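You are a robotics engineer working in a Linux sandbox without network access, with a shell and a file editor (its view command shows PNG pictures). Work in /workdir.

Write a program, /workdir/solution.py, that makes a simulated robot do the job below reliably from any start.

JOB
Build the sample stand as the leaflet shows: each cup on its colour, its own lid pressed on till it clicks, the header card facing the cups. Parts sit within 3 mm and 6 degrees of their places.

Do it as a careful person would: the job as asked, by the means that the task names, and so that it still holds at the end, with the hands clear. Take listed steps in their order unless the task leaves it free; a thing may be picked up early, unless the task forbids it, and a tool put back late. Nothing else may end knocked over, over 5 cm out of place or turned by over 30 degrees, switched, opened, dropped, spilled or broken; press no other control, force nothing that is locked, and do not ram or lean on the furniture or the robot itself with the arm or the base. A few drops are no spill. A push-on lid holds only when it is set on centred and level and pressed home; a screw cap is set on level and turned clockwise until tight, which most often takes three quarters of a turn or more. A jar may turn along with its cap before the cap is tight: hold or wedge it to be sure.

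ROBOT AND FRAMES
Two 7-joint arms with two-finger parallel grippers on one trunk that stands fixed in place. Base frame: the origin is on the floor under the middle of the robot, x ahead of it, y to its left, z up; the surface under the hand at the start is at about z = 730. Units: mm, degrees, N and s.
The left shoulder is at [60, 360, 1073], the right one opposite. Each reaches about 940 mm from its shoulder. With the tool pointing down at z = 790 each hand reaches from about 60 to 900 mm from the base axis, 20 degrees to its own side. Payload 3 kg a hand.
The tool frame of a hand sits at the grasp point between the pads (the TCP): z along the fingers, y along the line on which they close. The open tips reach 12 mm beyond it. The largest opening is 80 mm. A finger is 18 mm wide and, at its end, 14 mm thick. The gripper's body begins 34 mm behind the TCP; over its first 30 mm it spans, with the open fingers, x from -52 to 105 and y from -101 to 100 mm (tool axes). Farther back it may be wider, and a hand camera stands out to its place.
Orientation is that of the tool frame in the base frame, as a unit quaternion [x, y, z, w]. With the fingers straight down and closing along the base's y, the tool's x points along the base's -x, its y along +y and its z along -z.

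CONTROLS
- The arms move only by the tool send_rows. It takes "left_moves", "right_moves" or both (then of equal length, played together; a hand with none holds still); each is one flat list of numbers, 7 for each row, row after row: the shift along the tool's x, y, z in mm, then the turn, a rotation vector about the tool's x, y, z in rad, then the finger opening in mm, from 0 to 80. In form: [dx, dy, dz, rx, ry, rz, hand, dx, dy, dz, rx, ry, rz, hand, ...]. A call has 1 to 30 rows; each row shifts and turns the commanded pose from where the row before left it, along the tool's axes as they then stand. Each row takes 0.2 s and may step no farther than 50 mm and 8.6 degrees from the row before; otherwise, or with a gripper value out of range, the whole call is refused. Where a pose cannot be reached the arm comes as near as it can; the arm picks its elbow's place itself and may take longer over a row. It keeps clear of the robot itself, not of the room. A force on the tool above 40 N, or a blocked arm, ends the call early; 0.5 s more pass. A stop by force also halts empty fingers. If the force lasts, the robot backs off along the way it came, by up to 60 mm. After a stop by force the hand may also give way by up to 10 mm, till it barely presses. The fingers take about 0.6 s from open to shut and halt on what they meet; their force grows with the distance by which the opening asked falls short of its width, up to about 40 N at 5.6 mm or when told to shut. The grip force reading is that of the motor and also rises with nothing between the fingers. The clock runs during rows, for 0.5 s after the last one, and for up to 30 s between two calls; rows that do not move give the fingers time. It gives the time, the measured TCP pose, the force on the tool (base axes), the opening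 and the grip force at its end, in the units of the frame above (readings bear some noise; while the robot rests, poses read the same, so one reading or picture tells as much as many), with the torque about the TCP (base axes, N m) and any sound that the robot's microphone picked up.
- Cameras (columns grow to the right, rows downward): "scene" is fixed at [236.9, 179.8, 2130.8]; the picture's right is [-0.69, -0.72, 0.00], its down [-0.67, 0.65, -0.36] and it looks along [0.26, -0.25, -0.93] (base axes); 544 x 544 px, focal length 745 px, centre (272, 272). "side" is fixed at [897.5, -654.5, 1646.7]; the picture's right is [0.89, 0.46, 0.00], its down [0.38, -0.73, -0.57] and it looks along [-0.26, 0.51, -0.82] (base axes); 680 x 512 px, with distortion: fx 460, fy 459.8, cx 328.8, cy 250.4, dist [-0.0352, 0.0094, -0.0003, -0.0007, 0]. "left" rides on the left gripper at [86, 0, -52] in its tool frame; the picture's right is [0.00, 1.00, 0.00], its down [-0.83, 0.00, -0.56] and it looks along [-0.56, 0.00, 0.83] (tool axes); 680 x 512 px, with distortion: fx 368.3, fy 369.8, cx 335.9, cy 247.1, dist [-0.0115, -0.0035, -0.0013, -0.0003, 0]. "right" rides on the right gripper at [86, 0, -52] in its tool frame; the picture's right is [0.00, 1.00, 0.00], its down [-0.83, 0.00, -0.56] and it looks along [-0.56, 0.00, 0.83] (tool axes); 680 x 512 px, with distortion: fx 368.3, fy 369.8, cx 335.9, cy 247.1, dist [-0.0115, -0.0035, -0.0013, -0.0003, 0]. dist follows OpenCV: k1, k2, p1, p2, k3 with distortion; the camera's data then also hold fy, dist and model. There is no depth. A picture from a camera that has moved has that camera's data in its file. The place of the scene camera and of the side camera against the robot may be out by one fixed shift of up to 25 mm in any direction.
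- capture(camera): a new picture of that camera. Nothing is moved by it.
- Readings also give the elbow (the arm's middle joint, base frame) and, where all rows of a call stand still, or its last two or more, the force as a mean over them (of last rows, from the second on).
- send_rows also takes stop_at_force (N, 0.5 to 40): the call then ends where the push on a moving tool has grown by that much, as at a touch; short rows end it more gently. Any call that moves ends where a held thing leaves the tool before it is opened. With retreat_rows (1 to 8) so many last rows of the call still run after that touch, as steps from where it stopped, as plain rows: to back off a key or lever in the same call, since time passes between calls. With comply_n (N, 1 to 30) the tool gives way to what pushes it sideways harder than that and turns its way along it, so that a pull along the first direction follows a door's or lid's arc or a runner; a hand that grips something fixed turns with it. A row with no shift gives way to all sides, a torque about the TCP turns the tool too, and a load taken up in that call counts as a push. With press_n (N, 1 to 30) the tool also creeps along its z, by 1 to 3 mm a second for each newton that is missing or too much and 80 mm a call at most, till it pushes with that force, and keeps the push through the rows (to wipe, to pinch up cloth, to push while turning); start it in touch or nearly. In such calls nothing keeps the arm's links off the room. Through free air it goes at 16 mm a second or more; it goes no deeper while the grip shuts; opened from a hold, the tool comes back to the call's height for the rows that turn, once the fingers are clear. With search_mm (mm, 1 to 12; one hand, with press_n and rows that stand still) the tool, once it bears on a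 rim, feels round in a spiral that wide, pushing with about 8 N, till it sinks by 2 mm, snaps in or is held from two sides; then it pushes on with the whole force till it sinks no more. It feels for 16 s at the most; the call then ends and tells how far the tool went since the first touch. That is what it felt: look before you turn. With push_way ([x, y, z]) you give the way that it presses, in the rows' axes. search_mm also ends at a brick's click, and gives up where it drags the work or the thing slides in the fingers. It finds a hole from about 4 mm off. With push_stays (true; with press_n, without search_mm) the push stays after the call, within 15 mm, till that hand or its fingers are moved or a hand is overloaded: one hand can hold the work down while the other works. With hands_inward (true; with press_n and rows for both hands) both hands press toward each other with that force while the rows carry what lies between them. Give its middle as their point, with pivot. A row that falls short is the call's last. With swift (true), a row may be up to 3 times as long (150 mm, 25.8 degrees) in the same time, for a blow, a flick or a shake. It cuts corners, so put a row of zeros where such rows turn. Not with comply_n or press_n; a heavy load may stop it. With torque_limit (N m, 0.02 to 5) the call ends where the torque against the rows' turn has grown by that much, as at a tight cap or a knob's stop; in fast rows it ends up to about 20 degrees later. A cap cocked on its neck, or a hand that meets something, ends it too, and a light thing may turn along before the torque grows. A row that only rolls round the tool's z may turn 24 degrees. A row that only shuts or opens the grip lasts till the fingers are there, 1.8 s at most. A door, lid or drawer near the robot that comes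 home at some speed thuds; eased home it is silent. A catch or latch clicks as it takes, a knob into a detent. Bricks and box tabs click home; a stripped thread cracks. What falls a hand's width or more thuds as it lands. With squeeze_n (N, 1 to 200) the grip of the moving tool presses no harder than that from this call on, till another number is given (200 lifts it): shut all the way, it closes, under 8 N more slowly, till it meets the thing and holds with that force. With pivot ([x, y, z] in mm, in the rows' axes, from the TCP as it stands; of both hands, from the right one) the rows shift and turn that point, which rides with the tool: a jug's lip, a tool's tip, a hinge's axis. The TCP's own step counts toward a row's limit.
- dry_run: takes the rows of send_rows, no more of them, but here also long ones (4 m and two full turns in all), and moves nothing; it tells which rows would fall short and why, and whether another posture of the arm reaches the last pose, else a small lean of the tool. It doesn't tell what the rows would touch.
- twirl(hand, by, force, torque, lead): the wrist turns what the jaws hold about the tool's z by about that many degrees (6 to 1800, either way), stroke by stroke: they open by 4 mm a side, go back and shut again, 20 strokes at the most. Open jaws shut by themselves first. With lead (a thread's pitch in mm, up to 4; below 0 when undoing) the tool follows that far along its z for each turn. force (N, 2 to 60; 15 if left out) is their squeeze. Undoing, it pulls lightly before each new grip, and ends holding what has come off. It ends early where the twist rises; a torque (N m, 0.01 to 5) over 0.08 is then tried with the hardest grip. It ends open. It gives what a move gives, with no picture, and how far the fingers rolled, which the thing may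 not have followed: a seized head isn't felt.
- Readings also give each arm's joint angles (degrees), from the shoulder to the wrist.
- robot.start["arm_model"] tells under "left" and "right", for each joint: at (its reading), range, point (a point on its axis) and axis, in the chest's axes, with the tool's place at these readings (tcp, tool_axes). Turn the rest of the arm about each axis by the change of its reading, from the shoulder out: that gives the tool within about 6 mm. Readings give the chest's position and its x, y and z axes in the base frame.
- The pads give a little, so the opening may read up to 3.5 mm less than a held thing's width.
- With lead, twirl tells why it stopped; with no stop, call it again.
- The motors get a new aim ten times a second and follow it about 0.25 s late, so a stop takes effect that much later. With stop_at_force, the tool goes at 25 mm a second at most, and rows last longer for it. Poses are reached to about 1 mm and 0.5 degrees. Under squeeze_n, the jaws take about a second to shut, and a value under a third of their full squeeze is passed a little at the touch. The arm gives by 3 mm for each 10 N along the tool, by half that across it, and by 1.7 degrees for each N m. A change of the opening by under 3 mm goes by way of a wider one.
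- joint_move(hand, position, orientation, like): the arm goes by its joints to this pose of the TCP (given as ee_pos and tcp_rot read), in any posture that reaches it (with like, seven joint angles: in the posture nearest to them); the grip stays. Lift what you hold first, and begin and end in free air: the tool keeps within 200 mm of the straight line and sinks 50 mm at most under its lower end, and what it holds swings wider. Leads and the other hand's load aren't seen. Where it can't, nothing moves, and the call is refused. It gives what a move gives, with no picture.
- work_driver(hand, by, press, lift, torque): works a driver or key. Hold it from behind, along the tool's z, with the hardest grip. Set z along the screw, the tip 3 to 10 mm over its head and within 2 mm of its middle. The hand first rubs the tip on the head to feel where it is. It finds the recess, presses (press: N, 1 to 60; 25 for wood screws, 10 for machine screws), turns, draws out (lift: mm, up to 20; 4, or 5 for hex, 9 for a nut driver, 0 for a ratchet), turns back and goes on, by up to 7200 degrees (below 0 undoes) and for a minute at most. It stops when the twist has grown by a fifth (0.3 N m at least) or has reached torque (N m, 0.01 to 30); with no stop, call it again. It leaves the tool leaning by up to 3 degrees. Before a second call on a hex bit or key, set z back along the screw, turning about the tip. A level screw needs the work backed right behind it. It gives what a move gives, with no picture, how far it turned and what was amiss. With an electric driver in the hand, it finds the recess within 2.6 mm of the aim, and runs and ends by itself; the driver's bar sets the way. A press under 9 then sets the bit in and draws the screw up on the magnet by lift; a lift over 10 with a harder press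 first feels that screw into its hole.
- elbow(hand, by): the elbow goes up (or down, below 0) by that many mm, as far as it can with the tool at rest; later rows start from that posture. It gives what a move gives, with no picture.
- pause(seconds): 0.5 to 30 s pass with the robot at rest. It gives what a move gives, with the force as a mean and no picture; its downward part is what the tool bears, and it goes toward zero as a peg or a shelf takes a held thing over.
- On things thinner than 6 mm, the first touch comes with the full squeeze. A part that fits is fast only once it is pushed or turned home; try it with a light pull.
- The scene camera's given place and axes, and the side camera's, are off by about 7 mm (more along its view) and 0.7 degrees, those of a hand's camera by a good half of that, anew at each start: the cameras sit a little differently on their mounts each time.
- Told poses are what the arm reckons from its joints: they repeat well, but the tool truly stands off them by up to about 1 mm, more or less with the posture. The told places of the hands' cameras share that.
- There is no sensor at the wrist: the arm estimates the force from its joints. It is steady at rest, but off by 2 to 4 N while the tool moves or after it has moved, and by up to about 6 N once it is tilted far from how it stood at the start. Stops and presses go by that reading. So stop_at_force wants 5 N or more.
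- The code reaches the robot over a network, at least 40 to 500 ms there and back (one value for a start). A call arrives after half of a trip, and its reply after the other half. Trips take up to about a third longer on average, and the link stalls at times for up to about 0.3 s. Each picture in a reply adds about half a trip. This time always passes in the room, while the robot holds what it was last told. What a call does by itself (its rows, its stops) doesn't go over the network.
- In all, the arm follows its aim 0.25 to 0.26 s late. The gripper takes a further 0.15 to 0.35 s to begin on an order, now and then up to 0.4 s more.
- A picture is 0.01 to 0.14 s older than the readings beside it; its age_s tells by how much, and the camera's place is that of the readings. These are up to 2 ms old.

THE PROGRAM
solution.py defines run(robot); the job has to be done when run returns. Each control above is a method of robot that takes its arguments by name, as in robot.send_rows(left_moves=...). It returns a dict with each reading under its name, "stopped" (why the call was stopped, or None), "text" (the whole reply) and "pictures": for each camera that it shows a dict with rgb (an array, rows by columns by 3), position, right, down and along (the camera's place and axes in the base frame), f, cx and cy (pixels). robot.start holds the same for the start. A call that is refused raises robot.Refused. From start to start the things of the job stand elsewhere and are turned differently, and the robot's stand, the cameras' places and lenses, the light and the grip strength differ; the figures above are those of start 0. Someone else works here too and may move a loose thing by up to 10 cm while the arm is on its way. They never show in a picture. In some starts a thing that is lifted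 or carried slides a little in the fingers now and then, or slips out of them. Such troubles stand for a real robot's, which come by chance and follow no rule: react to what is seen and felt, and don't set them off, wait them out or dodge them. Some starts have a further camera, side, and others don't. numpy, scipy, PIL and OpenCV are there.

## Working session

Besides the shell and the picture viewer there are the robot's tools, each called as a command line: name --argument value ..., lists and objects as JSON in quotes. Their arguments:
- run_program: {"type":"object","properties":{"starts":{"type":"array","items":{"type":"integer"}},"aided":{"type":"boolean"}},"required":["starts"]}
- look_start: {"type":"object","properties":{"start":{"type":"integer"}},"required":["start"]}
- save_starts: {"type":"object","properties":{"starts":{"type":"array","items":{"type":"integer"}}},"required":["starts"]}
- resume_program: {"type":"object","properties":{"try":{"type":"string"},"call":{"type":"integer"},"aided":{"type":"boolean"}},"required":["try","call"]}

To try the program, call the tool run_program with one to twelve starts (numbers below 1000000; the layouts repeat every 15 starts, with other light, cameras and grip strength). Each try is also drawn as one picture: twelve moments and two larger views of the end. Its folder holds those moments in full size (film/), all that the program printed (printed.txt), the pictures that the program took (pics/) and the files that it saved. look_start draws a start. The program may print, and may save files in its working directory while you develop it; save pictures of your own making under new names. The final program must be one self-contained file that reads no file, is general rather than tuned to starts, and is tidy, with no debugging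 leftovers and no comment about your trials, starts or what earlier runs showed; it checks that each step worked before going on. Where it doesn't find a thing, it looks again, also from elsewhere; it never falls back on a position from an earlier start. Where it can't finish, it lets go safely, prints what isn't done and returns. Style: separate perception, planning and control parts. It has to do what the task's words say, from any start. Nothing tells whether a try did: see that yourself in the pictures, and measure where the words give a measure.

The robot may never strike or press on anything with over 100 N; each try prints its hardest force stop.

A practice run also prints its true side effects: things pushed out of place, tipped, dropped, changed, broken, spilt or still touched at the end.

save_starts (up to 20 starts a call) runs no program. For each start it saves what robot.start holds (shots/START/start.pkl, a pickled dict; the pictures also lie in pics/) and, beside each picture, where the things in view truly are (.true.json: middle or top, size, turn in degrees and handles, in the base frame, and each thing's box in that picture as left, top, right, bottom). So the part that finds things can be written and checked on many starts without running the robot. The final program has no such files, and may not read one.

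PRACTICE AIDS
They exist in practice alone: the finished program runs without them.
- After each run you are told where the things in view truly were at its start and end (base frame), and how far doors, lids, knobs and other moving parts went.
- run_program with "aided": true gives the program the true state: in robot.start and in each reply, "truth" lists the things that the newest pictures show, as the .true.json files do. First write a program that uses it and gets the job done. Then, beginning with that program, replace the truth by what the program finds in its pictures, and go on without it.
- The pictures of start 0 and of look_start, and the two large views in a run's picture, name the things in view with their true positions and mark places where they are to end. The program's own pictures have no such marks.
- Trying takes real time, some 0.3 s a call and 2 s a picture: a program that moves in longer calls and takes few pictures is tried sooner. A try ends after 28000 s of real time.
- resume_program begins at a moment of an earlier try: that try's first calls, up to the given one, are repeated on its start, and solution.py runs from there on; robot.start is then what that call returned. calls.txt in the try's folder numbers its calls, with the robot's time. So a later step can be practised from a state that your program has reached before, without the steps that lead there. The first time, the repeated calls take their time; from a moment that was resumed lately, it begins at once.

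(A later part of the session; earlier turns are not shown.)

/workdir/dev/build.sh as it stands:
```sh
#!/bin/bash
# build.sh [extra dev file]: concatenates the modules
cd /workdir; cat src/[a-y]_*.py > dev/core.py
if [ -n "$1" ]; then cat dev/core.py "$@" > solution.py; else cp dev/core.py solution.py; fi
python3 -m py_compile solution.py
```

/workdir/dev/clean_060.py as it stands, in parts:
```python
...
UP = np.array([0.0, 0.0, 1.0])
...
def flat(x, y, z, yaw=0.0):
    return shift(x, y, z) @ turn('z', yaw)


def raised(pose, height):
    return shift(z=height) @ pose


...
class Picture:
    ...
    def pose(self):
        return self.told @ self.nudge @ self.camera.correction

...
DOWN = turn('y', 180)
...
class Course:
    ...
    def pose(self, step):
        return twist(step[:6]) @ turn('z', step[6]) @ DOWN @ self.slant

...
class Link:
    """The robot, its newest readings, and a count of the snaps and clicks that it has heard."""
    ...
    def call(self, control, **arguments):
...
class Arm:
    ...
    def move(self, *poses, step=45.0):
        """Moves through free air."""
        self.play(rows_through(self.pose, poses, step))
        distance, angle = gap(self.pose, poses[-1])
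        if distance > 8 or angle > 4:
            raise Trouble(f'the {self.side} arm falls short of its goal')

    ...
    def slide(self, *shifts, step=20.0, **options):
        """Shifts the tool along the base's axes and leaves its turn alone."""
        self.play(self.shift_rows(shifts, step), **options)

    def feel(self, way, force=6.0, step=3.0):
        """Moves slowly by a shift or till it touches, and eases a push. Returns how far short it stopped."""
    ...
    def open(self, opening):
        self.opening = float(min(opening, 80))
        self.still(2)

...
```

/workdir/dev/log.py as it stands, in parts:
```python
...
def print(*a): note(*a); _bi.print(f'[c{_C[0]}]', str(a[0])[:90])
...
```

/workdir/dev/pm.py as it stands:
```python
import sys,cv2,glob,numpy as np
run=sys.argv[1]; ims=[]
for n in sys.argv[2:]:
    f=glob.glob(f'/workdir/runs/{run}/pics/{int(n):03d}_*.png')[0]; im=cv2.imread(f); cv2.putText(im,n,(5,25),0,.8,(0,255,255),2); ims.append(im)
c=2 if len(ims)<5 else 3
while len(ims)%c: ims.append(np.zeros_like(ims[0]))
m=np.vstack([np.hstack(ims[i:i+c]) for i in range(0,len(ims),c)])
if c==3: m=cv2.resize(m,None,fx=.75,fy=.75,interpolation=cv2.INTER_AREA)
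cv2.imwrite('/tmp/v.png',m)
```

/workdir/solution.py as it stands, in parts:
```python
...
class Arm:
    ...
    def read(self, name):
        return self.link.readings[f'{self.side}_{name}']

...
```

View /tmp/v.png

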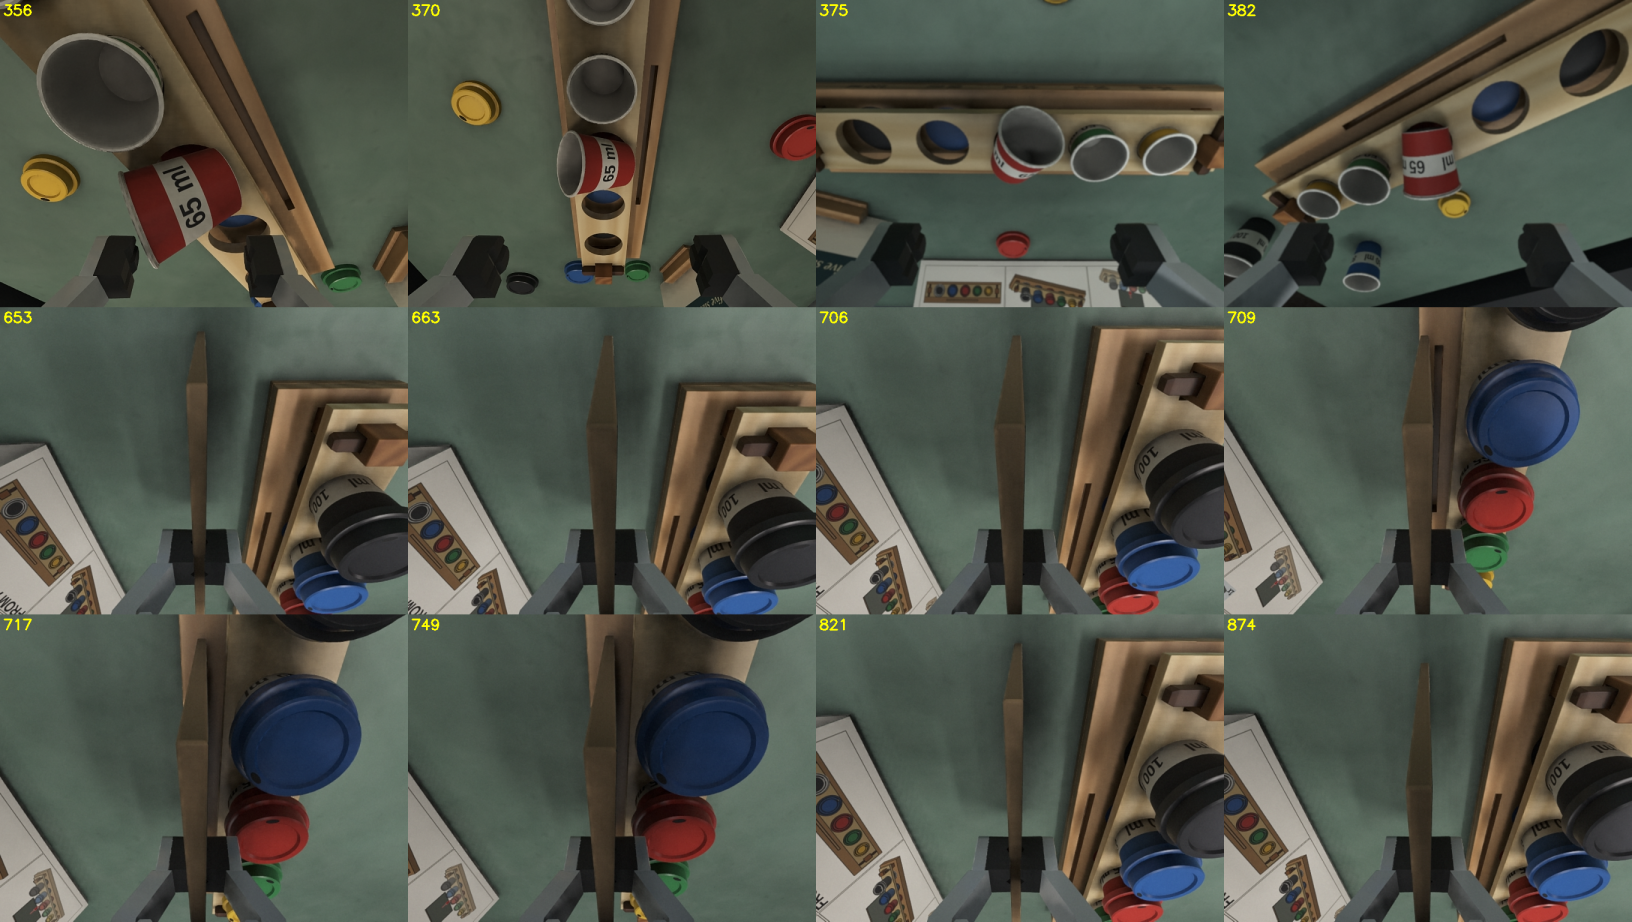

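```bash
cd /workdir; cat > dev/unstick.py <<'EOF'

def run(robot):
    link = Link(robot)
    arm = Arm(link, 'left')
    arm.open(80)
    arm.slide(50 * UP)
    arm.opening = 20.0
    start = flat(520, -28, 779 + 12, 0) @ DOWN
    arm.move(raised(start, 90))
    link.call('capture', camera='left')
    arm.move(start, step=15)
    for way in ([14, 0, 4], [10, 0, 8], [8, 0, 8]):
        print(arm.feel(np.array(way, float), 6), arm.pose[:3, 3], arm.force)
        link.call('capture', camera='left')
    arm.slide([-10, 0, 0], 60 * UP)
    link.call('capture', camera='left')
EOF
dev/build.sh dev/unstick.py; cp dev/clean_060.py /tmp/keep.py
```

```text
(no output)
```

resume_program --try "060_start66" --call 324

```text
start 66: the program ran to its end; ended at 573 s after 13 calls; force stops 0; side effects: none; picture: runs/061_start66/film.png
truly, at the start (base frame, mm): sample stand base middle [586.0, -40.0, 741.0], turned -91.0 degrees; holed shelf middle [712.0, -35.0, 734.0], turned -90.0 degrees; wooden upright middle [703.0, 219.0, 758.0], turned -178.0 degrees; dark cross peg middle [928.0, -304.0, 734.0], turned -31.0 degrees; wooden upright middle [776.0, 47.0, 758.0], turned 177.0 degrees; dark cross peg middle [681.0, -385.0, 734.0], turned 124.0 degrees; header card middle [829.0, -329.0, 793.0], turned -81.0 degrees; yellow sample cup middle [796.0, 199.0, 751.0], turned 168.0 degrees; green sample cup middle [643.0, 223.0, 753.0], turned 88.0 degrees; red sample cup middle [664.0, 333.0, 755.0], turned -150.0 degrees; blue sample cup middle [424.0, 168.0, 758.0], turned 15.0 degrees; black sample cup middle [549.0, 277.0, 762.0], turned 77.0 degrees; yellow cup lid middle [455.0, 0.0, 737.0], turned -48.0 degrees; green cup lid middle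 [633.0, -306.0, 737.0], turned -91.0 degrees; red cup lid middle [789.0, -39.0, 737.0], turned -168.0 degrees; blue cup lid middle [533.0, -310.0, 737.0], turned -109.0 degrees
truly, at the end (base frame, mm): sample stand base middle [586.0, -40.0, 741.0], turned -91.0 degrees; holed shelf middle [579.0, -39.0, 772.0], turned -91.0 degrees; wooden upright middle [581.0, 137.0, 768.0], turned 89.0 degrees; dark cross peg middle [581.0, 137.0, 781.0], turned 90.0 degrees; wooden upright middle [577.0, -216.0, 768.0], turned 89.0 degrees; dark cross peg middle [578.0, -215.0, 781.0], turned -90.0 degrees; header card middle [710.0, -282.0, 793.0], turned -111.0 degrees; yellow sample cup middle [581.0, 93.0, 773.0], turned 109.0 degrees; green sample cup middle [580.0, 34.0, 775.0], turned 71.0 degrees; red sample cup middle [575.0, -24.0, 792.0], turned 76.0 degrees; blue sample cup middle [424.0, 168.0, 758.0], turned 15.0 degrees; black sample cup middle [549.0, 277.0, 762.0], turned 77.0 degrees; yellow cup lid middle [455.0, 0.0, 737.0], turned -48.0 degrees; green cup lid middle [633.0, -306.0, 737.0], turned -91.0 degrees; red cup lid middle [789.0, -39.0, 737.0], turned -168.0 degrees; blue cup lid middle [533.0, -310.0, 737.0], turned -109.0 degrees
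-0.08241633836915406 [534.3 -27.9 794.1] [-2.   1.  -0.1]
-0.5466081666101923 [544.2 -27.8 803.1] [-1.8  0.4  0.7]
-0.07071067811859044 [552.8 -28.  810.6] [-1.9  0.   0.3]
```

```bash
cd /workdir; cp dev/clean_060.py solution.py; python3 dev/pm.py 061_start66 $(ls runs/061_start66/pics | grep _left.png | cut -c1-3 | tail -5); python3 -c "
import cv2; m=cv2.imread('/tmp/v.png'); cv2.imwrite('/tmp/v.png',cv2.resize(m,None,fx=.75,fy=.75,interpolation=cv2.INTER_AREA))"
```

```text
(no output)
```

View /tmp/v.png

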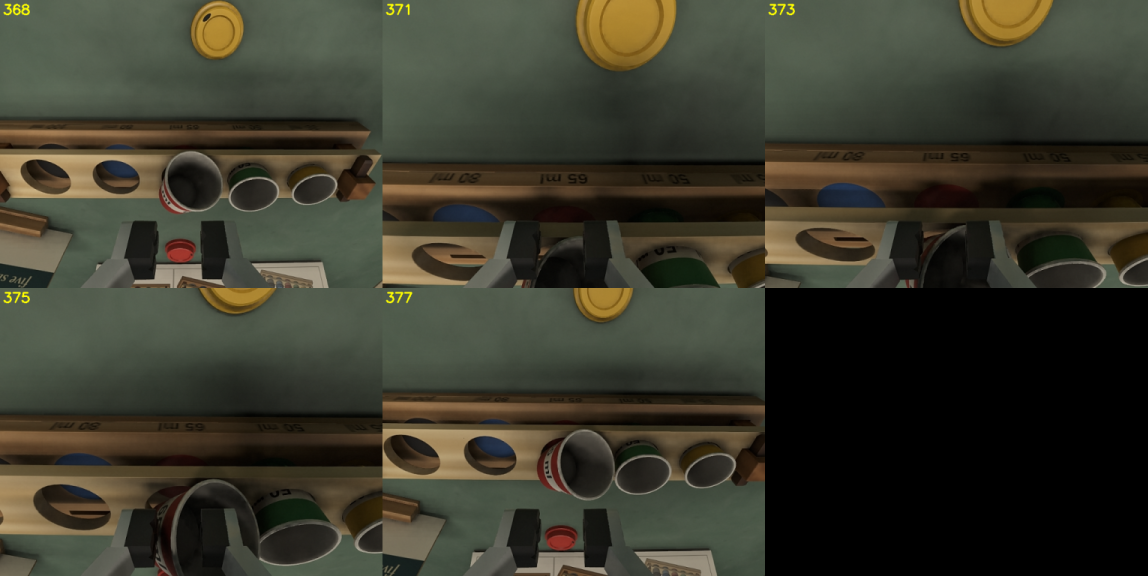

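```bash
cd /workdir && cmp solution.py dev/clean_060.py && echo same && wc -l solution.py && python3 -c "import ast;ast.parse(open('solution.py').read());print('parses')" && grep -nE "open\(|np\.load|pickle|imwrite|truth|\.save\(" solution.py; grep -niE "start [0-9]|trial|earlier run" solution.py; head -30 solution.py
```

```text
same
2679 solution.py
parses
995:    def in_the_open(self, points):
1002:        points, bits = points[self.in_the_open(points)], np.unique(self.bits)
1025:        in_the_open, scores = self.in_the_open(points), []
1939:    def open(self, opening):
2296:        hold.arm.open(hold.grip.width + 8)
2365:        arm.open(grip.width + 5)
2460:            arm.open(max(arm.opening, arm.width + 10))
2580:            arm.open(pick.opening)
2630:        arm.open(80)
"""Builds the cup sample stand: uprights, shelf, pegs, cups, lids and header card.

Units are mm, degrees, N and s. A pose is a 4 x 4 matrix in the robot's base frame.
"""
import itertools
import re
from collections import Counter
from contextlib import suppress
from dataclasses import dataclass, replace
from functools import cached_property

import cv2
import numpy as np
from scipy import ndimage, sparse
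from scipy.spatial.transform import Rotation


# ======================================================================================
# Geometry
# ======================================================================================

UP = np.array([0.0, 0.0, 1.0])


def shift(x=0.0, y=0.0, z=0.0):
    pose = np.eye(4)
    pose[:3, 3] = x, y, z
    return pose
```

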